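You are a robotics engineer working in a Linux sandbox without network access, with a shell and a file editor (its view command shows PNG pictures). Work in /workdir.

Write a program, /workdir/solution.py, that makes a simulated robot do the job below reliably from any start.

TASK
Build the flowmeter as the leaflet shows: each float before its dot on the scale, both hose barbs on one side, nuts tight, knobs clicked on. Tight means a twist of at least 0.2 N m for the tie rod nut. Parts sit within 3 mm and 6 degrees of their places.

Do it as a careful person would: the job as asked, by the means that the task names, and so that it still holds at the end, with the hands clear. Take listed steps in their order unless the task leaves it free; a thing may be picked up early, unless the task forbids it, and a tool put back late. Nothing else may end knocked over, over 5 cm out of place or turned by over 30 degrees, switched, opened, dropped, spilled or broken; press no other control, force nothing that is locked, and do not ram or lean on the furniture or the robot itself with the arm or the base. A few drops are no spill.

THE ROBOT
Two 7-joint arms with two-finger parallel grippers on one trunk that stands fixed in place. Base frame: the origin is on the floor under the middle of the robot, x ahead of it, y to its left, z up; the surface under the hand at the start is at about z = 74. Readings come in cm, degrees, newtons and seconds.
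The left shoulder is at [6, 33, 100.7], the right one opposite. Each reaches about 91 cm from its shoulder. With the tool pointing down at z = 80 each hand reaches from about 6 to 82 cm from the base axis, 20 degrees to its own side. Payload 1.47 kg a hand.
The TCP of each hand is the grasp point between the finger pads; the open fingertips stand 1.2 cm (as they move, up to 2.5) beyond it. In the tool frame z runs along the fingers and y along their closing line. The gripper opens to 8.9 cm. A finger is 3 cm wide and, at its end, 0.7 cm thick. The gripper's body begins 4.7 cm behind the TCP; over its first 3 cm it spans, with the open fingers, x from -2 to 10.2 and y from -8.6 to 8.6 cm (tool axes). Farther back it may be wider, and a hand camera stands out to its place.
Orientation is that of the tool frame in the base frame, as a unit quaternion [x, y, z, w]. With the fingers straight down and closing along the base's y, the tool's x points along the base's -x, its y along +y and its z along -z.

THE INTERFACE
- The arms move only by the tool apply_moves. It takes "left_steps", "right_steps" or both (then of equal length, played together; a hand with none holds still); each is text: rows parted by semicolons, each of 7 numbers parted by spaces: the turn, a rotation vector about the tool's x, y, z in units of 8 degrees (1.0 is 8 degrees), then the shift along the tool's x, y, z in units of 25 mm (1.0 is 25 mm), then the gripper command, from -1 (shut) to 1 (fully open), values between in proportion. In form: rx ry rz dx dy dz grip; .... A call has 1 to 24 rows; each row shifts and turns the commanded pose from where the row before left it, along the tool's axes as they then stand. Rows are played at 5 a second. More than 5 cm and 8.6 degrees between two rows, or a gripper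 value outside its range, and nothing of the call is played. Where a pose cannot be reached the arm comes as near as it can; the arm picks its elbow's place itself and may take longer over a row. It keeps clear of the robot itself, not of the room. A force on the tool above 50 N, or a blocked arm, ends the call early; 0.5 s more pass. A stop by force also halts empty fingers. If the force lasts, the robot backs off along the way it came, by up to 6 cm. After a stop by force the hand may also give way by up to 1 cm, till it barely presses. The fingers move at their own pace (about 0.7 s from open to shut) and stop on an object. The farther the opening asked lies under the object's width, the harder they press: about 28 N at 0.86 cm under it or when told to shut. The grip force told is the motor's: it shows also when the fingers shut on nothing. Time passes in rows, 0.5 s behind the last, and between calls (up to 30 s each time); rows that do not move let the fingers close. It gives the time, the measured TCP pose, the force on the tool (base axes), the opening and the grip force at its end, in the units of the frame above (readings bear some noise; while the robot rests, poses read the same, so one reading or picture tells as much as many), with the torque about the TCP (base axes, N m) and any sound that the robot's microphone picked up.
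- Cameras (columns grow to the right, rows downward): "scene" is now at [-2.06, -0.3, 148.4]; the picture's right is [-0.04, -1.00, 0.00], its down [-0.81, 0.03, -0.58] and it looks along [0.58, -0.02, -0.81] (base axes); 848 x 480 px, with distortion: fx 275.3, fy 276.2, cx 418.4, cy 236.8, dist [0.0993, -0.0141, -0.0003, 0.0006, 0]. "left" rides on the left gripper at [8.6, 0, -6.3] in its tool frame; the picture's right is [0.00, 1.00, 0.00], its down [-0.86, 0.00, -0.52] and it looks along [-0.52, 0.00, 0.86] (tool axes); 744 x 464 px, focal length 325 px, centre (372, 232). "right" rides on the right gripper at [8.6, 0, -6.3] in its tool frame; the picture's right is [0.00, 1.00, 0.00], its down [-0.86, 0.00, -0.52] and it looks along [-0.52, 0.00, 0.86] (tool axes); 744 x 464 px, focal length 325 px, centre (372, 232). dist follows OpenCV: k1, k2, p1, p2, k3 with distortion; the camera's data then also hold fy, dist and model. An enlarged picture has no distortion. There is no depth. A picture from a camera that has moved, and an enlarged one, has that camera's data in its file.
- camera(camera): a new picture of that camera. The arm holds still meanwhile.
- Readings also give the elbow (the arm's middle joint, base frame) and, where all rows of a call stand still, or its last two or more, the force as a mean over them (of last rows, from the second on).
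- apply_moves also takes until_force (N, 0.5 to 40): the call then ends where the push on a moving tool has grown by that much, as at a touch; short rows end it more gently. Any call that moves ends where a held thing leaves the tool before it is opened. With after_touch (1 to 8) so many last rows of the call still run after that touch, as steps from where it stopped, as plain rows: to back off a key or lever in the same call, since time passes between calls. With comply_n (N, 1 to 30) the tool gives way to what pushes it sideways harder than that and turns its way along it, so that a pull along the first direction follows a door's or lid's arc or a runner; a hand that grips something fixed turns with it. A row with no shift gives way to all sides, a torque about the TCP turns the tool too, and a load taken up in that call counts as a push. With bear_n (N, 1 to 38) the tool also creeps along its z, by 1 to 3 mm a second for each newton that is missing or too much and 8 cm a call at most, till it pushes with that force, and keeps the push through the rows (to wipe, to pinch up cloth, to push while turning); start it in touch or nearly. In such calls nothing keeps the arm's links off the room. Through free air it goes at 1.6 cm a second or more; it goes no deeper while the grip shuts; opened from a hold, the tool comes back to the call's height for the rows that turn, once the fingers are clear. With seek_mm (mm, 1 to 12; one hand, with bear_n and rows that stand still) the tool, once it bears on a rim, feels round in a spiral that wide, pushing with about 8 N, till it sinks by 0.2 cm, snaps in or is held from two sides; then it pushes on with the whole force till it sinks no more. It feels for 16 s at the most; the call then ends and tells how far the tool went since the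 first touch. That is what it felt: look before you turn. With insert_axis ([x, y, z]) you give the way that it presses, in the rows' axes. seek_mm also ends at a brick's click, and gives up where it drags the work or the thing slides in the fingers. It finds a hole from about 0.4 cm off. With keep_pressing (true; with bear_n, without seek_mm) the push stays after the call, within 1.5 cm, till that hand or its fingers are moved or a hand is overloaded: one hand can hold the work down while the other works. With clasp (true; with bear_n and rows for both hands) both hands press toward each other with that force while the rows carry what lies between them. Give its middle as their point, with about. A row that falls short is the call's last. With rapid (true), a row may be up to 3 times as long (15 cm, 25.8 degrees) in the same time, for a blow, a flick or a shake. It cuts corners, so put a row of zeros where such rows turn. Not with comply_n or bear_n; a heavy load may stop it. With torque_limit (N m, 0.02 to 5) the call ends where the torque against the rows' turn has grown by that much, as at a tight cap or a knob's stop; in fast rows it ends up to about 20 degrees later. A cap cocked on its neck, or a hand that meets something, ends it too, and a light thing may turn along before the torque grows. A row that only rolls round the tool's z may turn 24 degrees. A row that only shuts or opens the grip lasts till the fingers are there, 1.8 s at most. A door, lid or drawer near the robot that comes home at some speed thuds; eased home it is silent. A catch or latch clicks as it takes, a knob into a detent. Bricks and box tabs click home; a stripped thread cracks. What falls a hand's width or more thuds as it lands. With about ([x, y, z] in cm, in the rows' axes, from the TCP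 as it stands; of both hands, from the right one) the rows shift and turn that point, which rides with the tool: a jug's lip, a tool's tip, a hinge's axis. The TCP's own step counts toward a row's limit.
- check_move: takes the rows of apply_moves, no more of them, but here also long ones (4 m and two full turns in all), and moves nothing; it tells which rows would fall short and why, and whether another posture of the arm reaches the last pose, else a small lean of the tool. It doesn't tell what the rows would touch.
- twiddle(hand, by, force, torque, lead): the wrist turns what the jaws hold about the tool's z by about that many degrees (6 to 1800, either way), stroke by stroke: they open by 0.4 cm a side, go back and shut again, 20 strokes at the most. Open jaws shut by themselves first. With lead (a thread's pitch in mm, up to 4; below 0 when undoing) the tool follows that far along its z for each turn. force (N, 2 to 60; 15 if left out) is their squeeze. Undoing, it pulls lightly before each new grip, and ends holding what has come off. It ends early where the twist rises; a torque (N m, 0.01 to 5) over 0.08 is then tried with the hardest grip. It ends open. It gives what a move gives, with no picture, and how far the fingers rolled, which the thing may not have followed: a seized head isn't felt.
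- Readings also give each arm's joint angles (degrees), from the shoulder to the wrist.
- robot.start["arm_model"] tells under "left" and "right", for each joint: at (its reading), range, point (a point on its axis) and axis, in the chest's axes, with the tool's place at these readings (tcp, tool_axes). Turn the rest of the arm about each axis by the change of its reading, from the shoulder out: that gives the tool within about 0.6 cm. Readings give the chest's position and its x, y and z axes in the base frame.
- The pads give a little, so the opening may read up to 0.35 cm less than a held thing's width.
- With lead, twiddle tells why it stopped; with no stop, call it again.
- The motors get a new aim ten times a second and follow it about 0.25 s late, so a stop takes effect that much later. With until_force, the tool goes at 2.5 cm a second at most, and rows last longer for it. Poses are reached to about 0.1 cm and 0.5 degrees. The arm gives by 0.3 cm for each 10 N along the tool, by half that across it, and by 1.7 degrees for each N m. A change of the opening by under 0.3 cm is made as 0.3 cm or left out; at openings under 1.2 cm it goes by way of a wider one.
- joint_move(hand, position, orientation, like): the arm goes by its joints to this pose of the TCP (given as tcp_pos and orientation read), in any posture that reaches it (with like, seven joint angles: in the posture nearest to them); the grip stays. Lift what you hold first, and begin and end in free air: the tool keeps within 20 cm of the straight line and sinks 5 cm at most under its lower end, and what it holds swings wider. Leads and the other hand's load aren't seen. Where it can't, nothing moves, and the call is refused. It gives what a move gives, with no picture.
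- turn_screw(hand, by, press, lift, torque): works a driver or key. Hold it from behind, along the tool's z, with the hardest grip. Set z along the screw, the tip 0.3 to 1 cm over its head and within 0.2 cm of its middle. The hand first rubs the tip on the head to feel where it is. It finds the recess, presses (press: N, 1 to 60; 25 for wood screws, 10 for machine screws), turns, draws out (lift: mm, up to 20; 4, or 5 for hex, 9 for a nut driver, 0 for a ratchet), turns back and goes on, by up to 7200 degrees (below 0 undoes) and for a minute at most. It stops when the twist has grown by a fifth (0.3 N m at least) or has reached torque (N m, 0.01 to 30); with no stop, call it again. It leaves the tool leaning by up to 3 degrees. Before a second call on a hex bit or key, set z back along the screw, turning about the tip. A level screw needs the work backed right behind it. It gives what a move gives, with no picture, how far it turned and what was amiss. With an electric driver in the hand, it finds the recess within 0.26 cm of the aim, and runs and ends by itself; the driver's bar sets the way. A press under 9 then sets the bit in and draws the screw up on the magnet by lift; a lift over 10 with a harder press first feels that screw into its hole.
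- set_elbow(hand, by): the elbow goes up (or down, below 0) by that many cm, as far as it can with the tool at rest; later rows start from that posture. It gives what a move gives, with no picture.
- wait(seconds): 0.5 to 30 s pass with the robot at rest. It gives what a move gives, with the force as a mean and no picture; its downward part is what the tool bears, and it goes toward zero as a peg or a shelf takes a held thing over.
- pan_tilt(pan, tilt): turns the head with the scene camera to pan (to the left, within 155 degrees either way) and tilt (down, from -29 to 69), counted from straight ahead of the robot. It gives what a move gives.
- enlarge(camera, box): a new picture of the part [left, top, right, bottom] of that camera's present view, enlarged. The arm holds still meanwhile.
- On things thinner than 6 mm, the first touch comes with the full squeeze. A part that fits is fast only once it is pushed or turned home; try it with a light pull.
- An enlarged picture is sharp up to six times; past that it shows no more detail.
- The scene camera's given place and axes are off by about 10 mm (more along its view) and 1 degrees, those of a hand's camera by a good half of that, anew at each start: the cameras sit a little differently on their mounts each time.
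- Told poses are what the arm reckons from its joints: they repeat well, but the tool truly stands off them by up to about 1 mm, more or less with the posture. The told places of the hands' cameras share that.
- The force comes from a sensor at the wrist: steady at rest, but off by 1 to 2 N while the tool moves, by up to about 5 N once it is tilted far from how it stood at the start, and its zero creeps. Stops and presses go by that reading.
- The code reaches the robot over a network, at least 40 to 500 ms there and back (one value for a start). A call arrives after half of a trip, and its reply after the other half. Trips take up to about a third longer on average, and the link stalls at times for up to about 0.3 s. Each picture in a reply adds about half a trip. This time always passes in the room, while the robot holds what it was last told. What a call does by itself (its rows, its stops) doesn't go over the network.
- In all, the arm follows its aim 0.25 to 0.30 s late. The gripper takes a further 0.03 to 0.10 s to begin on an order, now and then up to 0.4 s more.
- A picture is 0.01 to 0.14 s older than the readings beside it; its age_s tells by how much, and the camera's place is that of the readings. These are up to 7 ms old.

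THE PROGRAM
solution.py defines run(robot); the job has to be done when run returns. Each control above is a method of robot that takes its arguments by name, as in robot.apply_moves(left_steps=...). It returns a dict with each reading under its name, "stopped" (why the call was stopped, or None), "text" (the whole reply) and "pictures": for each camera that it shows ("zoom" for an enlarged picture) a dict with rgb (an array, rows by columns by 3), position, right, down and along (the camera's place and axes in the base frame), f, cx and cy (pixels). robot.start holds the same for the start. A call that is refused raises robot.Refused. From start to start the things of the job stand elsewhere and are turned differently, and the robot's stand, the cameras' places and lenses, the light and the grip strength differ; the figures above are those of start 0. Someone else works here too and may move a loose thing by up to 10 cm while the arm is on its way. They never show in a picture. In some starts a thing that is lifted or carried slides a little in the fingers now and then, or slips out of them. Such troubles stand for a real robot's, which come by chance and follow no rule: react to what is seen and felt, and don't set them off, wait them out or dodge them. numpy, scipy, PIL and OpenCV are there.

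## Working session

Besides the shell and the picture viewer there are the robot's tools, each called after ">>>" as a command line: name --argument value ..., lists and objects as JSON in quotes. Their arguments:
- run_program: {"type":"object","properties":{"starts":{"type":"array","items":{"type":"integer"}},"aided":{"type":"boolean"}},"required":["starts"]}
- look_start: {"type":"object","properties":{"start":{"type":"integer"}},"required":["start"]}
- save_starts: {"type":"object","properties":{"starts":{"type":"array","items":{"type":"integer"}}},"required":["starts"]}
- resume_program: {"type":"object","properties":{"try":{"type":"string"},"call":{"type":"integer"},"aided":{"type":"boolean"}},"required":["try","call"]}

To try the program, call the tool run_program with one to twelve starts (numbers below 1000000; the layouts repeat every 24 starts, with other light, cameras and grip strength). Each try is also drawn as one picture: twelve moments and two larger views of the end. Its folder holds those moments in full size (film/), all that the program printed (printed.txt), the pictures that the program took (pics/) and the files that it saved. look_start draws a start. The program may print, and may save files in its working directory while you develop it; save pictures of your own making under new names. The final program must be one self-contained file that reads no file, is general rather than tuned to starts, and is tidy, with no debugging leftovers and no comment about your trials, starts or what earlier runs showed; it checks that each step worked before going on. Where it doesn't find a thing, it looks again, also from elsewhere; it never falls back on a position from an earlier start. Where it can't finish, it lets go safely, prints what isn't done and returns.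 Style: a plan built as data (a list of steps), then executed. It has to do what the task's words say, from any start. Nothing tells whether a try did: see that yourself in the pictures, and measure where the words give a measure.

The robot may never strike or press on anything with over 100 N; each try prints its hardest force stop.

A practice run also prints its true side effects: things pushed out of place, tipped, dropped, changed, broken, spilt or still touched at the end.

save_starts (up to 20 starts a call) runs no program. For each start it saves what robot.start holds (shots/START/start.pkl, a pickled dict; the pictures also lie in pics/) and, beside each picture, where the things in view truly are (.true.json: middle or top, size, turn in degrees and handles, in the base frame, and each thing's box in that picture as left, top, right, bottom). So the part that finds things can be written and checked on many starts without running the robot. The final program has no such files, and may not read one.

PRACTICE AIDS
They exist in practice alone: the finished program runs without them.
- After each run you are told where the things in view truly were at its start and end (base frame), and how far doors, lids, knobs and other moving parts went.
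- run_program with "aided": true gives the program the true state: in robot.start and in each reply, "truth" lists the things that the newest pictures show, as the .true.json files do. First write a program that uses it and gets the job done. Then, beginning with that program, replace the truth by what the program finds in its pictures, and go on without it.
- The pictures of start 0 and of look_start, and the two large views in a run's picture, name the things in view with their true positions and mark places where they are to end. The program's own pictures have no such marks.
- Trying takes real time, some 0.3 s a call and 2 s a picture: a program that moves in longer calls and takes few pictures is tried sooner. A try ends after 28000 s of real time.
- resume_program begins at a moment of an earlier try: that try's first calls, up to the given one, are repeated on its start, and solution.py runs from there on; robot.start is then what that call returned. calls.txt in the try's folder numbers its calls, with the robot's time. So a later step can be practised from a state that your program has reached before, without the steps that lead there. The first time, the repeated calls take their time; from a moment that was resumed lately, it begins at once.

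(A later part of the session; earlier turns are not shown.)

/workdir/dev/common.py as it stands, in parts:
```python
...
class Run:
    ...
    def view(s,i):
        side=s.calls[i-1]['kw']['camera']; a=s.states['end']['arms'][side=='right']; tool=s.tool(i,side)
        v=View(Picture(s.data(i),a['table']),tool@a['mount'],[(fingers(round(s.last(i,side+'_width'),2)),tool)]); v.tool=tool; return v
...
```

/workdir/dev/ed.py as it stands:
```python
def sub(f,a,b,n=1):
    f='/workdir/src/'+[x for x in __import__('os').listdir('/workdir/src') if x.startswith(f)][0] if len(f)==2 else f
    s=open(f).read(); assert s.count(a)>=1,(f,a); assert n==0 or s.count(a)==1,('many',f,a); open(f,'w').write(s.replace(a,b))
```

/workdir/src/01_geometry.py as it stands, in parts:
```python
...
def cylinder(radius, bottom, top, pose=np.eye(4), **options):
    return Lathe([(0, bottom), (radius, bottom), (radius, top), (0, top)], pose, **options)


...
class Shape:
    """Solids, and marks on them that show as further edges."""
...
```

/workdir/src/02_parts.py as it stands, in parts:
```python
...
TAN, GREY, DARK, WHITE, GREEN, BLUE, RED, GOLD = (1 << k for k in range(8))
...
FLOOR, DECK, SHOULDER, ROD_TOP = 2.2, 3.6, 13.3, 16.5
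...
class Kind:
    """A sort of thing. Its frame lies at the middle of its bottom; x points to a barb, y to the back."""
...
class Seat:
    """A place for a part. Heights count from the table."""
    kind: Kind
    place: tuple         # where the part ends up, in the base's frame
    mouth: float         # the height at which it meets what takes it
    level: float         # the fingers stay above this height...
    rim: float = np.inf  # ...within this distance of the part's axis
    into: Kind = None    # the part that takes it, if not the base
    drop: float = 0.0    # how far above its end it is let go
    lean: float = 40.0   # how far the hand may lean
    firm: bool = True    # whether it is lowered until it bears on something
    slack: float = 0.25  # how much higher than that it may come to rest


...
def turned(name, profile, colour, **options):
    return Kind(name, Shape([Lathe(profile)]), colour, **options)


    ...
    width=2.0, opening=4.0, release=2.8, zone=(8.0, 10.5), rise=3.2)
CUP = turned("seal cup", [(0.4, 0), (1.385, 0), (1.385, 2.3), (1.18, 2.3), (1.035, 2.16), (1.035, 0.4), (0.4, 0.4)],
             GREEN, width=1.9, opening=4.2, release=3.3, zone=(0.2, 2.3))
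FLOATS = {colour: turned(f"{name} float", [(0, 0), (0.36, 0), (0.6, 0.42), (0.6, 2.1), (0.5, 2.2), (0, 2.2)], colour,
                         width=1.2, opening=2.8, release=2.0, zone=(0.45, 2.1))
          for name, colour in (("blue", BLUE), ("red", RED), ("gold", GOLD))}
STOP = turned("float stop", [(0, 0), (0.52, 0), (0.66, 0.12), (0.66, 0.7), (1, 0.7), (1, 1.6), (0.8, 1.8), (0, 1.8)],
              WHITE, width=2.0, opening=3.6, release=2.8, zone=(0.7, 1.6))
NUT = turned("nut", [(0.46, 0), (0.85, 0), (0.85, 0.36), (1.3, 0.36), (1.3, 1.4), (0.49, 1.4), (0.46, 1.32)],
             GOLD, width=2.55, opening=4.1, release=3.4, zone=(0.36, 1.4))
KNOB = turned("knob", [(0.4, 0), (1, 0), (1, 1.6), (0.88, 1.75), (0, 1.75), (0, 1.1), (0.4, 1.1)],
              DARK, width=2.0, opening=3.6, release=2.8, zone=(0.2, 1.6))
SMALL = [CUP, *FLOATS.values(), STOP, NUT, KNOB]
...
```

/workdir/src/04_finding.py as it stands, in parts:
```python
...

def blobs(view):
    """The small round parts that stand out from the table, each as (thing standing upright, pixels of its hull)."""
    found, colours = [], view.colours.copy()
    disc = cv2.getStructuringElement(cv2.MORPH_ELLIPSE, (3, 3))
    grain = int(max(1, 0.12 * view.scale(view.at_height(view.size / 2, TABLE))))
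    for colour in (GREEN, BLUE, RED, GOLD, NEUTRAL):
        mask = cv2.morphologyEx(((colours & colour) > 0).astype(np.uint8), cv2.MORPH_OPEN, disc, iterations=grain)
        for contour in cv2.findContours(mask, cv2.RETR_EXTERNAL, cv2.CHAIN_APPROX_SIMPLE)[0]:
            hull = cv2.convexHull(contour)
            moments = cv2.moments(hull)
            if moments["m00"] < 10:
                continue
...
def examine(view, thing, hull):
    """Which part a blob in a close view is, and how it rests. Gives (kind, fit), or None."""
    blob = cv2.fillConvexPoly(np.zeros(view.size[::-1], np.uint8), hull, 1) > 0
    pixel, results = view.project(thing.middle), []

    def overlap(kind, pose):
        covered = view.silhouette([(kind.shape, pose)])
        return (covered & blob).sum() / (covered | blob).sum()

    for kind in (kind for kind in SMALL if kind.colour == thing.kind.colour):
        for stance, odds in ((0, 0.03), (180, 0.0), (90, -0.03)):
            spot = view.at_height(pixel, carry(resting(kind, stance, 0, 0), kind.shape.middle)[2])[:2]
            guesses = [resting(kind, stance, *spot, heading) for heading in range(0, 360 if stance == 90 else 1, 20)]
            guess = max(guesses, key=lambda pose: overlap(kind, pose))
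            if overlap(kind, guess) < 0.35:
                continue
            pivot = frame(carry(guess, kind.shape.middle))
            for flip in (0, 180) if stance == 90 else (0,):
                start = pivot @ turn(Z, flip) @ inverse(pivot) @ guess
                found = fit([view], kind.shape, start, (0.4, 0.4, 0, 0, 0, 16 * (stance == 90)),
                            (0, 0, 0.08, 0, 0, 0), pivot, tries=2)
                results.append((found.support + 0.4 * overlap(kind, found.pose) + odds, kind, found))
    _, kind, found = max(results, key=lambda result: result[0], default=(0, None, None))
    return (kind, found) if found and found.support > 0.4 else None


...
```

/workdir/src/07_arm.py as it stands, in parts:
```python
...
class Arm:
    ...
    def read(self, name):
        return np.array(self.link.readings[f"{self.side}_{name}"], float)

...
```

View /workdir/tmp/m.png

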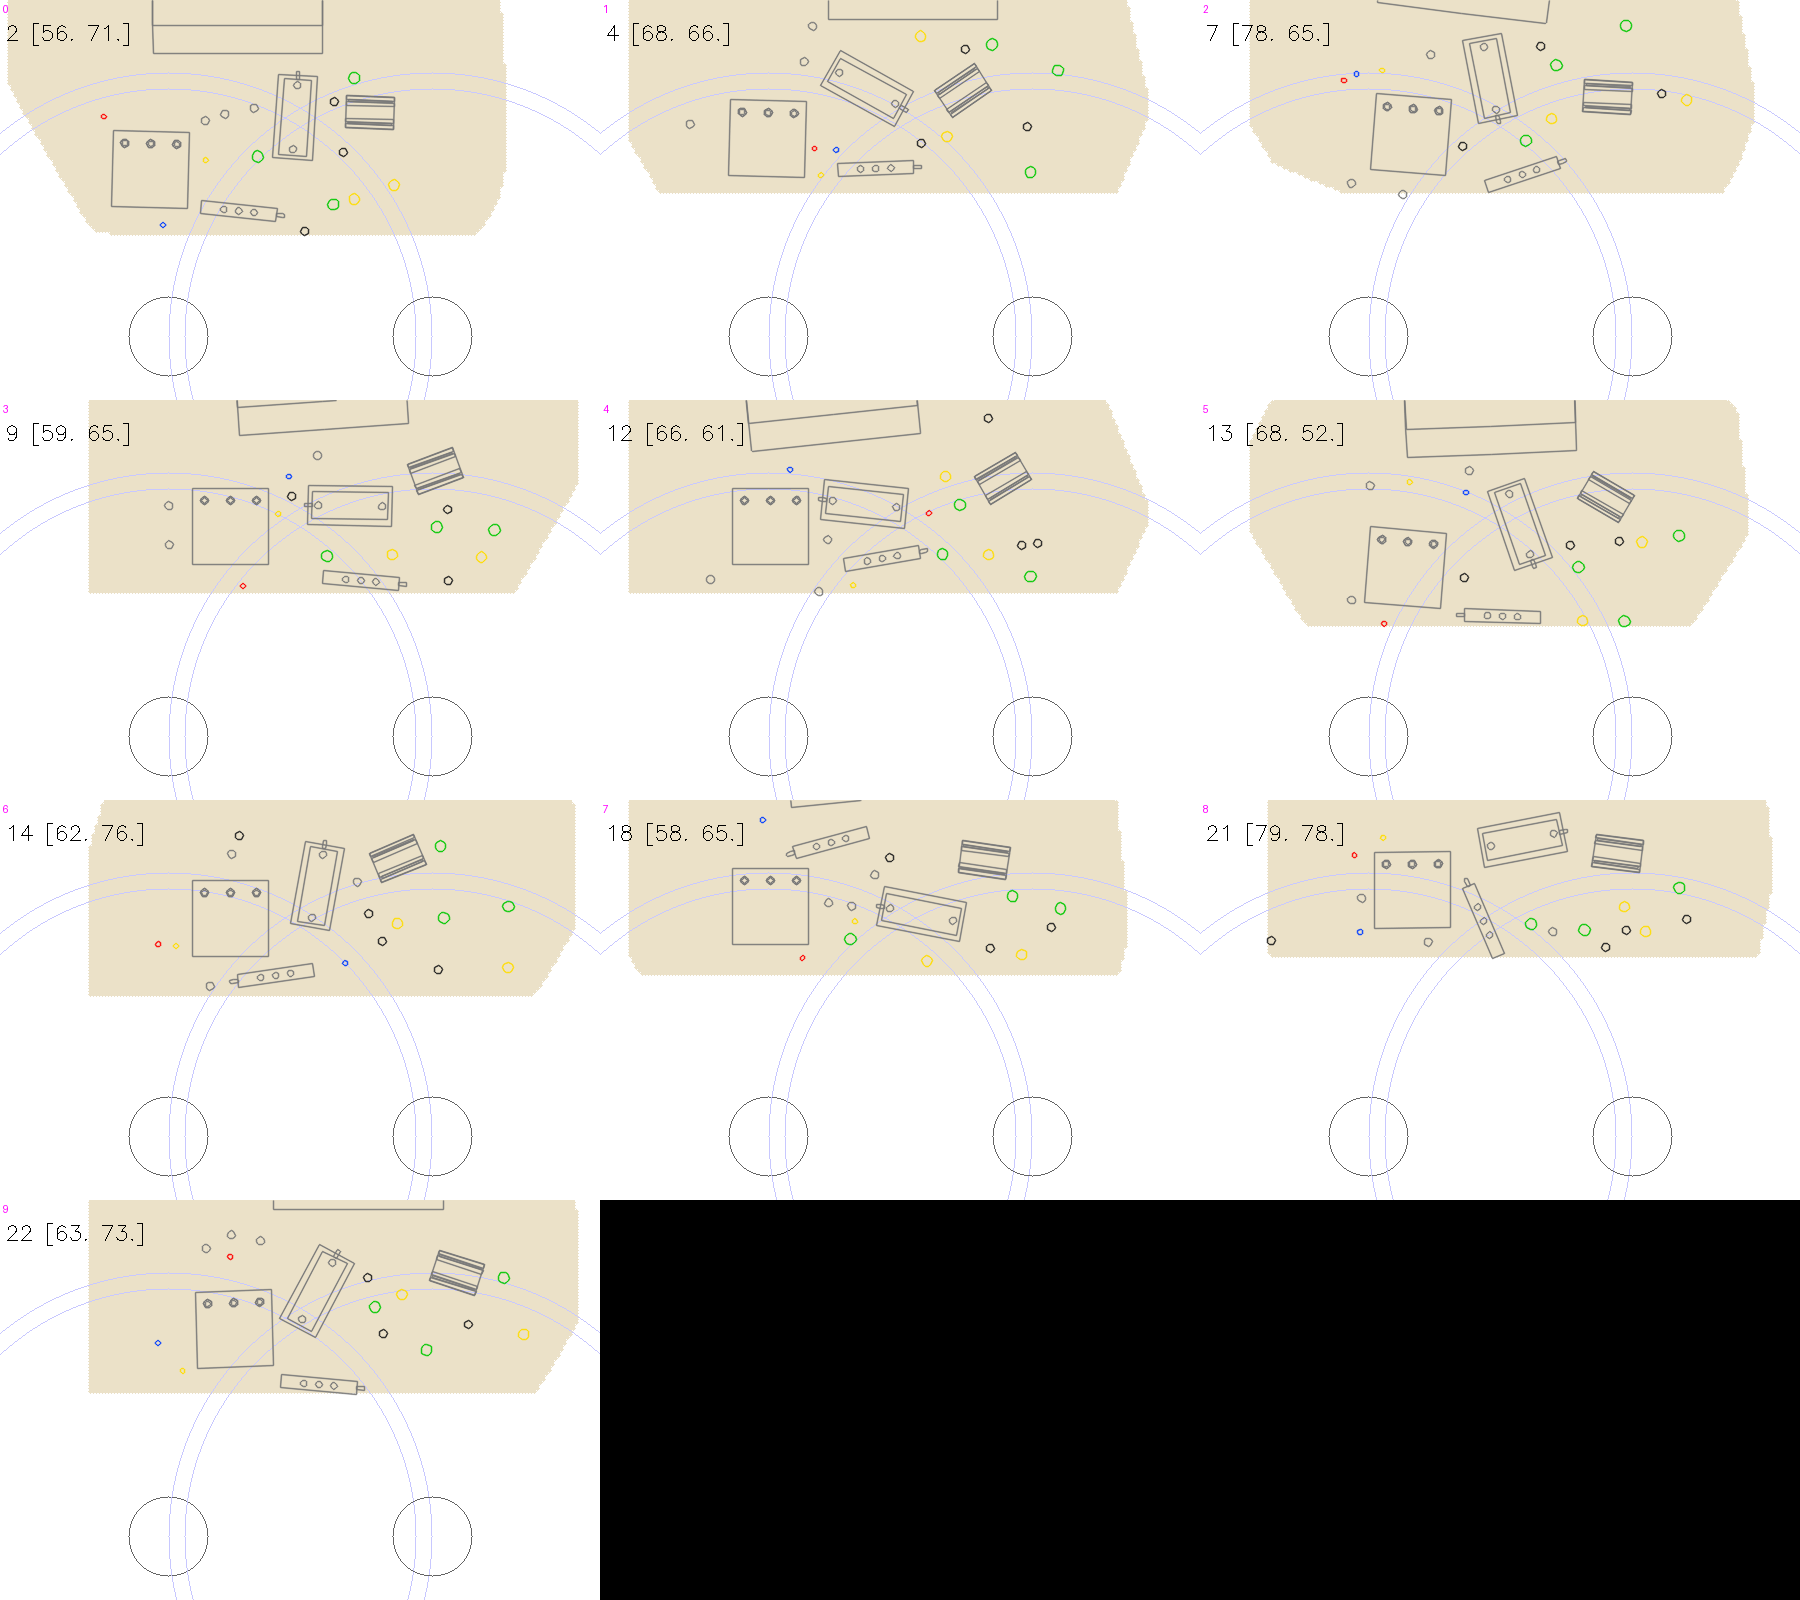

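```bash
cd /workdir && mkdir -p old/v013 && cp src/* old/v013/ && cat > tmp/e.py <<'EOF'
exec(open('/workdir/dev/ed.py').read())
sub('02','''    lean: float = 40.0   # how far the hand may lean
    firm: bool = True    # whether it is lowered until it bears on something
    slack: float = 0.25  # how much higher than that it may come to rest
''','''    lean: float = 70.0   # how far the hand may lean
    firm: bool = True    # whether it is lowered until it bears on something
    push: float = 8.0    # the force at which the lowering ends
''')
sub('02','''CUP = turned("seal cup", [(0.4, 0), (1.385, 0), (1.385, 2.3), (1.18, 2.3), (1.035, 2.16), (1.035, 0.4), (0.4, 0.4)],''',
'''ROD = Kind("tie rod", Shape([cylinder(0.89, DECK, SHOULDER), cylinder(0.4, SHOULDER, ROD_TOP)]),
           width=1.79, opening=4.2, release=4.2, zone=(10.6, SHOULDER))
CUP = turned("seal cup", [(0.4, 0), (1.376, 0), (1.376, 2.3), (1.18, 2.3), (1.035, 2.16), (1.035, 0.4), (0.4, 0.4)],''')
sub('02','''[(0, 0), (0.36, 0), (0.6, 0.42), (0.6, 2.1), (0.5, 2.2), (0, 2.2)], colour,
                         width=1.2,''','''[(0, 0), (0.38, 0), (0.59, 0.39), (0.59, 2.1), (0.49, 2.2), (0, 2.2)],
                         colour, width=1.2,''')
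sub('02','(0.66, 0.12), (0.66, 0.7)','(0.68, 0.12), (0.68, 0.7)')
sub('02','''[(0.46, 0), (0.85, 0), (0.85, 0.36), (1.3, 0.36), (1.3, 1.4), (0.49, 1.4), (0.46, 1.32)],
             GOLD, width=2.55, opening=4.1, release=3.4, zone=(0.36, 1.4))''','''[(0.476, 0), (0.85, 0), (0.85, 0.39), (1.27, 0.39), (1.27, 1.39), (0.476, 1.39)],
             GOLD, width=2.55, opening=4.1, release=3.4, zone=(0.39, 1.39))''')
sub('02','''[(0.4, 0), (1, 0), (1, 1.6), (0.88, 1.75), (0, 1.75), (0, 1.1), (0.4, 1.1)],
              DARK, width=2.0, opening=3.6, release=2.8, zone=(0.2, 1.6))''','''[(0.4, 0), (0.973, 0), (0.973, 1.53), (0.853, 1.69), (0, 1.69), (0, 1.1), (0.4, 1.1)],
              DARK, width=2.0, opening=3.6, release=2.8, zone=(0.2, 1.53))''')
# glare
sub('04','''def blobs(view):
    """The small round parts that stand out from the table, each as (thing standing upright, pixels of its hull)."""
    found, colours = [], view.colours.copy()
''','''def without_glare(colours):
    """The colours, with the white patches that shine on brass counted as gold."""
    count, labels = cv2.connectedComponents((colours == WHITE).astype(np.uint8))
    grown = cv2.dilate(labels.astype(np.float32), np.ones((9, 9))).astype(int)
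    ring = (grown > 0) & (labels == 0)
    golden = np.bincount(grown[ring], colours[ring] == GOLD, count) / (np.bincount(grown[ring], minlength=count) + 1)
    return np.where(golden[labels] > 0.3, GOLD, colours).astype(np.uint8)


def blobs(view):
    """The small round parts that stand out from the table, each as (thing standing upright, pixels of its hull)."""
    found, colours = [], without_glare(view.colours)
''')
sub('04','(0.4, 0.4, 0, 0, 0, 16 * (stance == 90))','(0.6, 0.6, 0, 0, 0, 16 * (stance == 90))')
EOF
python tmp/e.py; grep -n "press\|twiddle\|nut hold" runs/013_start3/printed.txt | cut -c1-260; grep -n "verify" runs/013_start3/printed.txt | cut -c1-160; cat runs/013_start3/calls.txt | tail -3; ls runs/013_start3
```

```text
228:   [426 874s] nut hold [-0.25  0.01  2.88]
229:   [427 937s] twiddle None ['fingers rolled: 1130.0', 'strokes: 7'] [-0.01  0.28 -0.67]
230:   [428 997s] twiddle None ['fingers rolled: 900.0', 'strokes: 6'] [ 0.03  0.33 -0.82]
231:   [429 1022s] twiddle the twist at the wrist rose to the torque asked for ['fingers rolled: 133.0', 'strokes: 3', 'stopped: the twist at the wrist rose to the torque asked for'] [-0.34  0.32 -0.86]
243:   [452 1068s] nut hold [-0.19  0.01  3.02]
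244:   [453 1129s] twiddle None ['fingers rolled: 540.0', 'strokes: 9'] [ 0.15  0.05 -0.36]
245:   [454 1188s] twiddle None ['fingers rolled: 880.0', 'strokes: 6'] [ 0.14  0.09 -0.56]
246:   [455 1255s] twiddle the twist at the wrist rose to the torque asked for ['fingers rolled: 753.0', 'strokes: 7', 'stopped: the twist at the wrist rose to the torque asked for'] [-0.13 -0.05 -0.83]
277:   [508 1350s] press True ['heard: snap', "stopped in row 24 (right hand): the force on the tool changed by as much as was asked; the commanded pose now lies on the row's line, as far along as the tool got"] [ 0.1   0.02 -0.37] [-1.1  0.5  1.7]
287:   [533 1400s] press False [] [ 0.67 -0.26 -0.73] [-1.9 -9.  28.5]
299:   [560 1453s] press True ['heard: snap', "stopped in row 24 (right hand): the force on the tool changed by as much as was asked; the commanded pose now lies on the row's line, as far along as the tool got"] [ 0.07  0.01 -0.5 ] [-1.4 -0.4  1.8]
37:   [70 144s] verify seal cup sup 0.98/292 [-0.03  0.1  -0.09] rot [-0.3 -0.  -0. ]
51:   [102 210s] verify seal cup sup 0.97/302 [ 0.05 -0.01  0.03] rot [-0.   0.1 -0. ]
60:   [128 276s] verify seal cup sup 0.98/293 [ 0.03 -0.06 -0.01] rot [-0.1  0.2  0. ]
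71:   [151 330s] verify flow tube sup 0.58/306 [-0.    0.03 -0.17] rot [-0.1  0.3 -0. ]
82:   [171 372s] verify flow tube sup 0.92/331 [-0.02  0.03  0.09] rot [-0.1  0.  -0. ]
122:   [238 487s] verify flow tube sup 0.93/289 [-0.04  0.05  0.04] rot [-0.1 -0.6 -0. ]
132:   [256 524s] verify blue float sup 0.00/0 [0. 0. 0.] rot [-0.  0. -0.]
143:   [277 573s] verify red float sup 0.00/0 [ 0. -0.  0.] rot [-0. -0. -0.]
154:   [294 608s] verify gold float sup 0.00/0 [-0.  0.  0.] rot [-0. -0. -0.]
165:   [311 643s] verify float stop sup 0.84/216 [-0.06 -0.06  0.06] rot [ 0.  -0.1 -0. ]
175:   [328 676s] verify float stop sup 0.92/215 [-0.06  0.04  0.15] rot [-0.1  0.1 -0. ]
185:   [346 710s] verify float stop sup 0.90/216 [0.09 0.03 0.13] rot [-0.1  0.7 -0. ]
195:   [363 747s] verify tube guard sup 0.87/220 [-0.    0.02 -0.11] rot [0.3 0.  0.3]
205:   [383 785s] verify scale plate sup 0.96/98 [ 0.01 -0.   -0.01] rot [0.1 0.6 0.3]
219:   [411 842s] verify valve block sup 0.93/457 [ 0.06 -0.07  0.1 ] rot [0.8 0.2 0.3]
232:   [432 1025s] verify nut sup 0.75/241 [ 0.03 -0.01  0.1 ] rot [ 0.2  2.5 -0. ]
247:   [458 1258s] verify nut sup 0.83/238 [ 0.06 -0.02 -0.05] rot [-0.   1.6  0. ]
278:   [511 1354s] verify knob sup 0.86/219 [ 0.07 -0.06 -0.15] rot [0.4 1.5 0. ]
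288:   [536 1404s] verify knob sup 0.30/227 [ 0.01 -0.01  0.56] rot [0.1 0.4 0. ]
300:   [563 1456s] verify knob sup 0.58/221 [ 0.01 -0.01 -0.22] rot [1.  0.1 0. ]
562 1455.9 s apply_moves
563 1456.3 s enlarge
564 1462.2 s apply_moves
calls.txt
film
film.png
pics
printed.txt
rec.pkl
solution.py
```

```bash
cd /workdir && grep -l -i "drag\|rod" dev/e*.py; for r in 005_start0 006_start0 007_start3 008_start3 009_start3; do echo $r; grep -n -i "drag" runs/$r/solution.py runs/$r/printed.txt | head -8 | cut -c1-250; done
```

```text
dev/e1.py
dev/e4.py
005_start0
006_start0
007_start3
008_start3
runs/008_start3/solution.py:350:        d.by(L,[-1,2,0],step=.5); d.b(L,'drag')
runs/008_start3/printed.txt:20:drag t54 [52.74, 11.18, 86.62] F [3.2, -8.9, -7.7] M [-0.03, -0.07, 0.11] w 1.79 gf 27.7 
runs/008_start3/printed.txt:21:drag t56 [51.84, 13.05, 86.68] F [3.1, -10.8, -5.8] M [0.05, -0.01, -0.04] w 1.79 gf 27.9 
runs/008_start3/printed.txt:22:drag t58 [50.91, 15.12, 86.72] F [4.4, -9.2, -10.5] M [0.0, 0.02, 0.04] w 1.77 gf 27.9 
009_start3
```

```bash
cd /workdir && sed -n 340,358p runs/008_start3/solution.py | cut -c1-200; sed -n 14,60p runs/008_start3/printed.txt | cut -c1-220 | grep -v "^$" | head -40; python - <<'EOF'
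import json
for x in json.load(open('/workdir/shots/3/pics/000_scene.true.json'))['things'] if isinstance(json.load(open('/workdir/shots/3/pics/000_scene.true.json')),dict) else json.load(open('/workdir/shots/3/pics/000_scene.true.json')):
    if 'base' in x['name']: print(x)
EOF
```

```text
    d.jm(L,[45,15,102],down(180))
    for p,R in (([30,10,100],down(180)),([30,10,100],down(90)),([50,30,100],down(250,-20)),([40,0,98],down(180,-30)),([60,10,100],down(100,20)),([53.62,9.85,100],down(180))):
        d.go(L,p,R); print(d.st['left_joint angles'],d.ch[L].solve(frame(p,R))[0].round(),d.pose(L)[0]-p)
    d.go(L,[53.62,9.85,93.5],down(180),w=4); d.go(L,[53.62,9.85,86.5],down(180),step=2); d.rest(L,'open')
    d.grip(L,0); d.rest(L,'shut')
    for k in range(4):
        d.by(L,[0,0,0.4],step=.2); d.rest(L,'lift')
    d.pic('scene',[330,170,520,290]); d.tr('base')
    d.by(L,[0,0,-1.6],step=.2); d.rest(L,'down')
    for k in range(3):
        d.by(L,[-1,2,0],step=.5); d.b(L,'drag')
    d.pic('scene',[330,170,520,290]); d.tr('base')
    d.go(L,d.pose(L)[0],down(170),ang=2); d.b(L,'turn')
    d.pic('scene',[330,170,520,290]); d.tr('base')
    d.grip(L,4); d.by(L,[0,0,12])
    d.pic('scene',[330,170,520,290]); d.tr('base')
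lift t44 [53.31, 9.79, 86.72] F [0.4, -3.9, -15.7] M [-0.05, -0.06, 0.11] w 1.79 gf 27.7 
lift t47 [53.21, 9.81, 86.94] F [-0.1, -3.4, -16.4] M [0.12, -0.07, 0.05] w 1.79 gf 27.7 
[('flowmeter base', [53.4, 1.4, 82.4], -89.0, 1)]
short left [53.2  9.8 85.3] [53.67 10.13 86.58] []
down t52 [53.68, 10.13, 86.58] F [-5.6, 5.4, -1.7] M [0.29, 0.07, 0.09] w 1.79 gf 27.7 
short left [52.7 12.1 86.6] [52.74 11.18 86.62] []
drag t54 [52.74, 11.18, 86.62] F [3.2, -8.9, -7.7] M [-0.03, -0.07, 0.11] w 1.79 gf 27.7 
drag t56 [51.84, 13.05, 86.68] F [3.1, -10.8, -5.8] M [0.05, -0.01, -0.04] w 1.79 gf 27.9 
drag t58 [50.91, 15.12, 86.72] F [4.4, -9.2, -10.5] M [0.0, 0.02, 0.04] w 1.77 gf 27.9 
[('flowmeter base', [52.6, 6.8, 82.2], -79.0, 0)]
turn t61 [50.94, 15.17, 86.75] F [4.5, -8.6, -6.2] M [-0.3, -0.08, 0.17] w 1.79 gf 27.4 
[('flowmeter base', [52.6, 6.8, 82.2], -79.0, 0)]
short left [50.9 15.2 98.8] [50.81 15.73 98.56] []
[('flowmeter base', [52.6, 6.8, 82.2], -79.0, 0)]
{'name': 'flowmeter base', 'centre': [53.6, 1.3, 82.2], 'size': [22.0, 10.0, 16.5], 'yaw': -90.0, 'tilt': 0, 'foot_top_z': [74.0, 90.5], 'box': [395, 183, 463, 234]}
```

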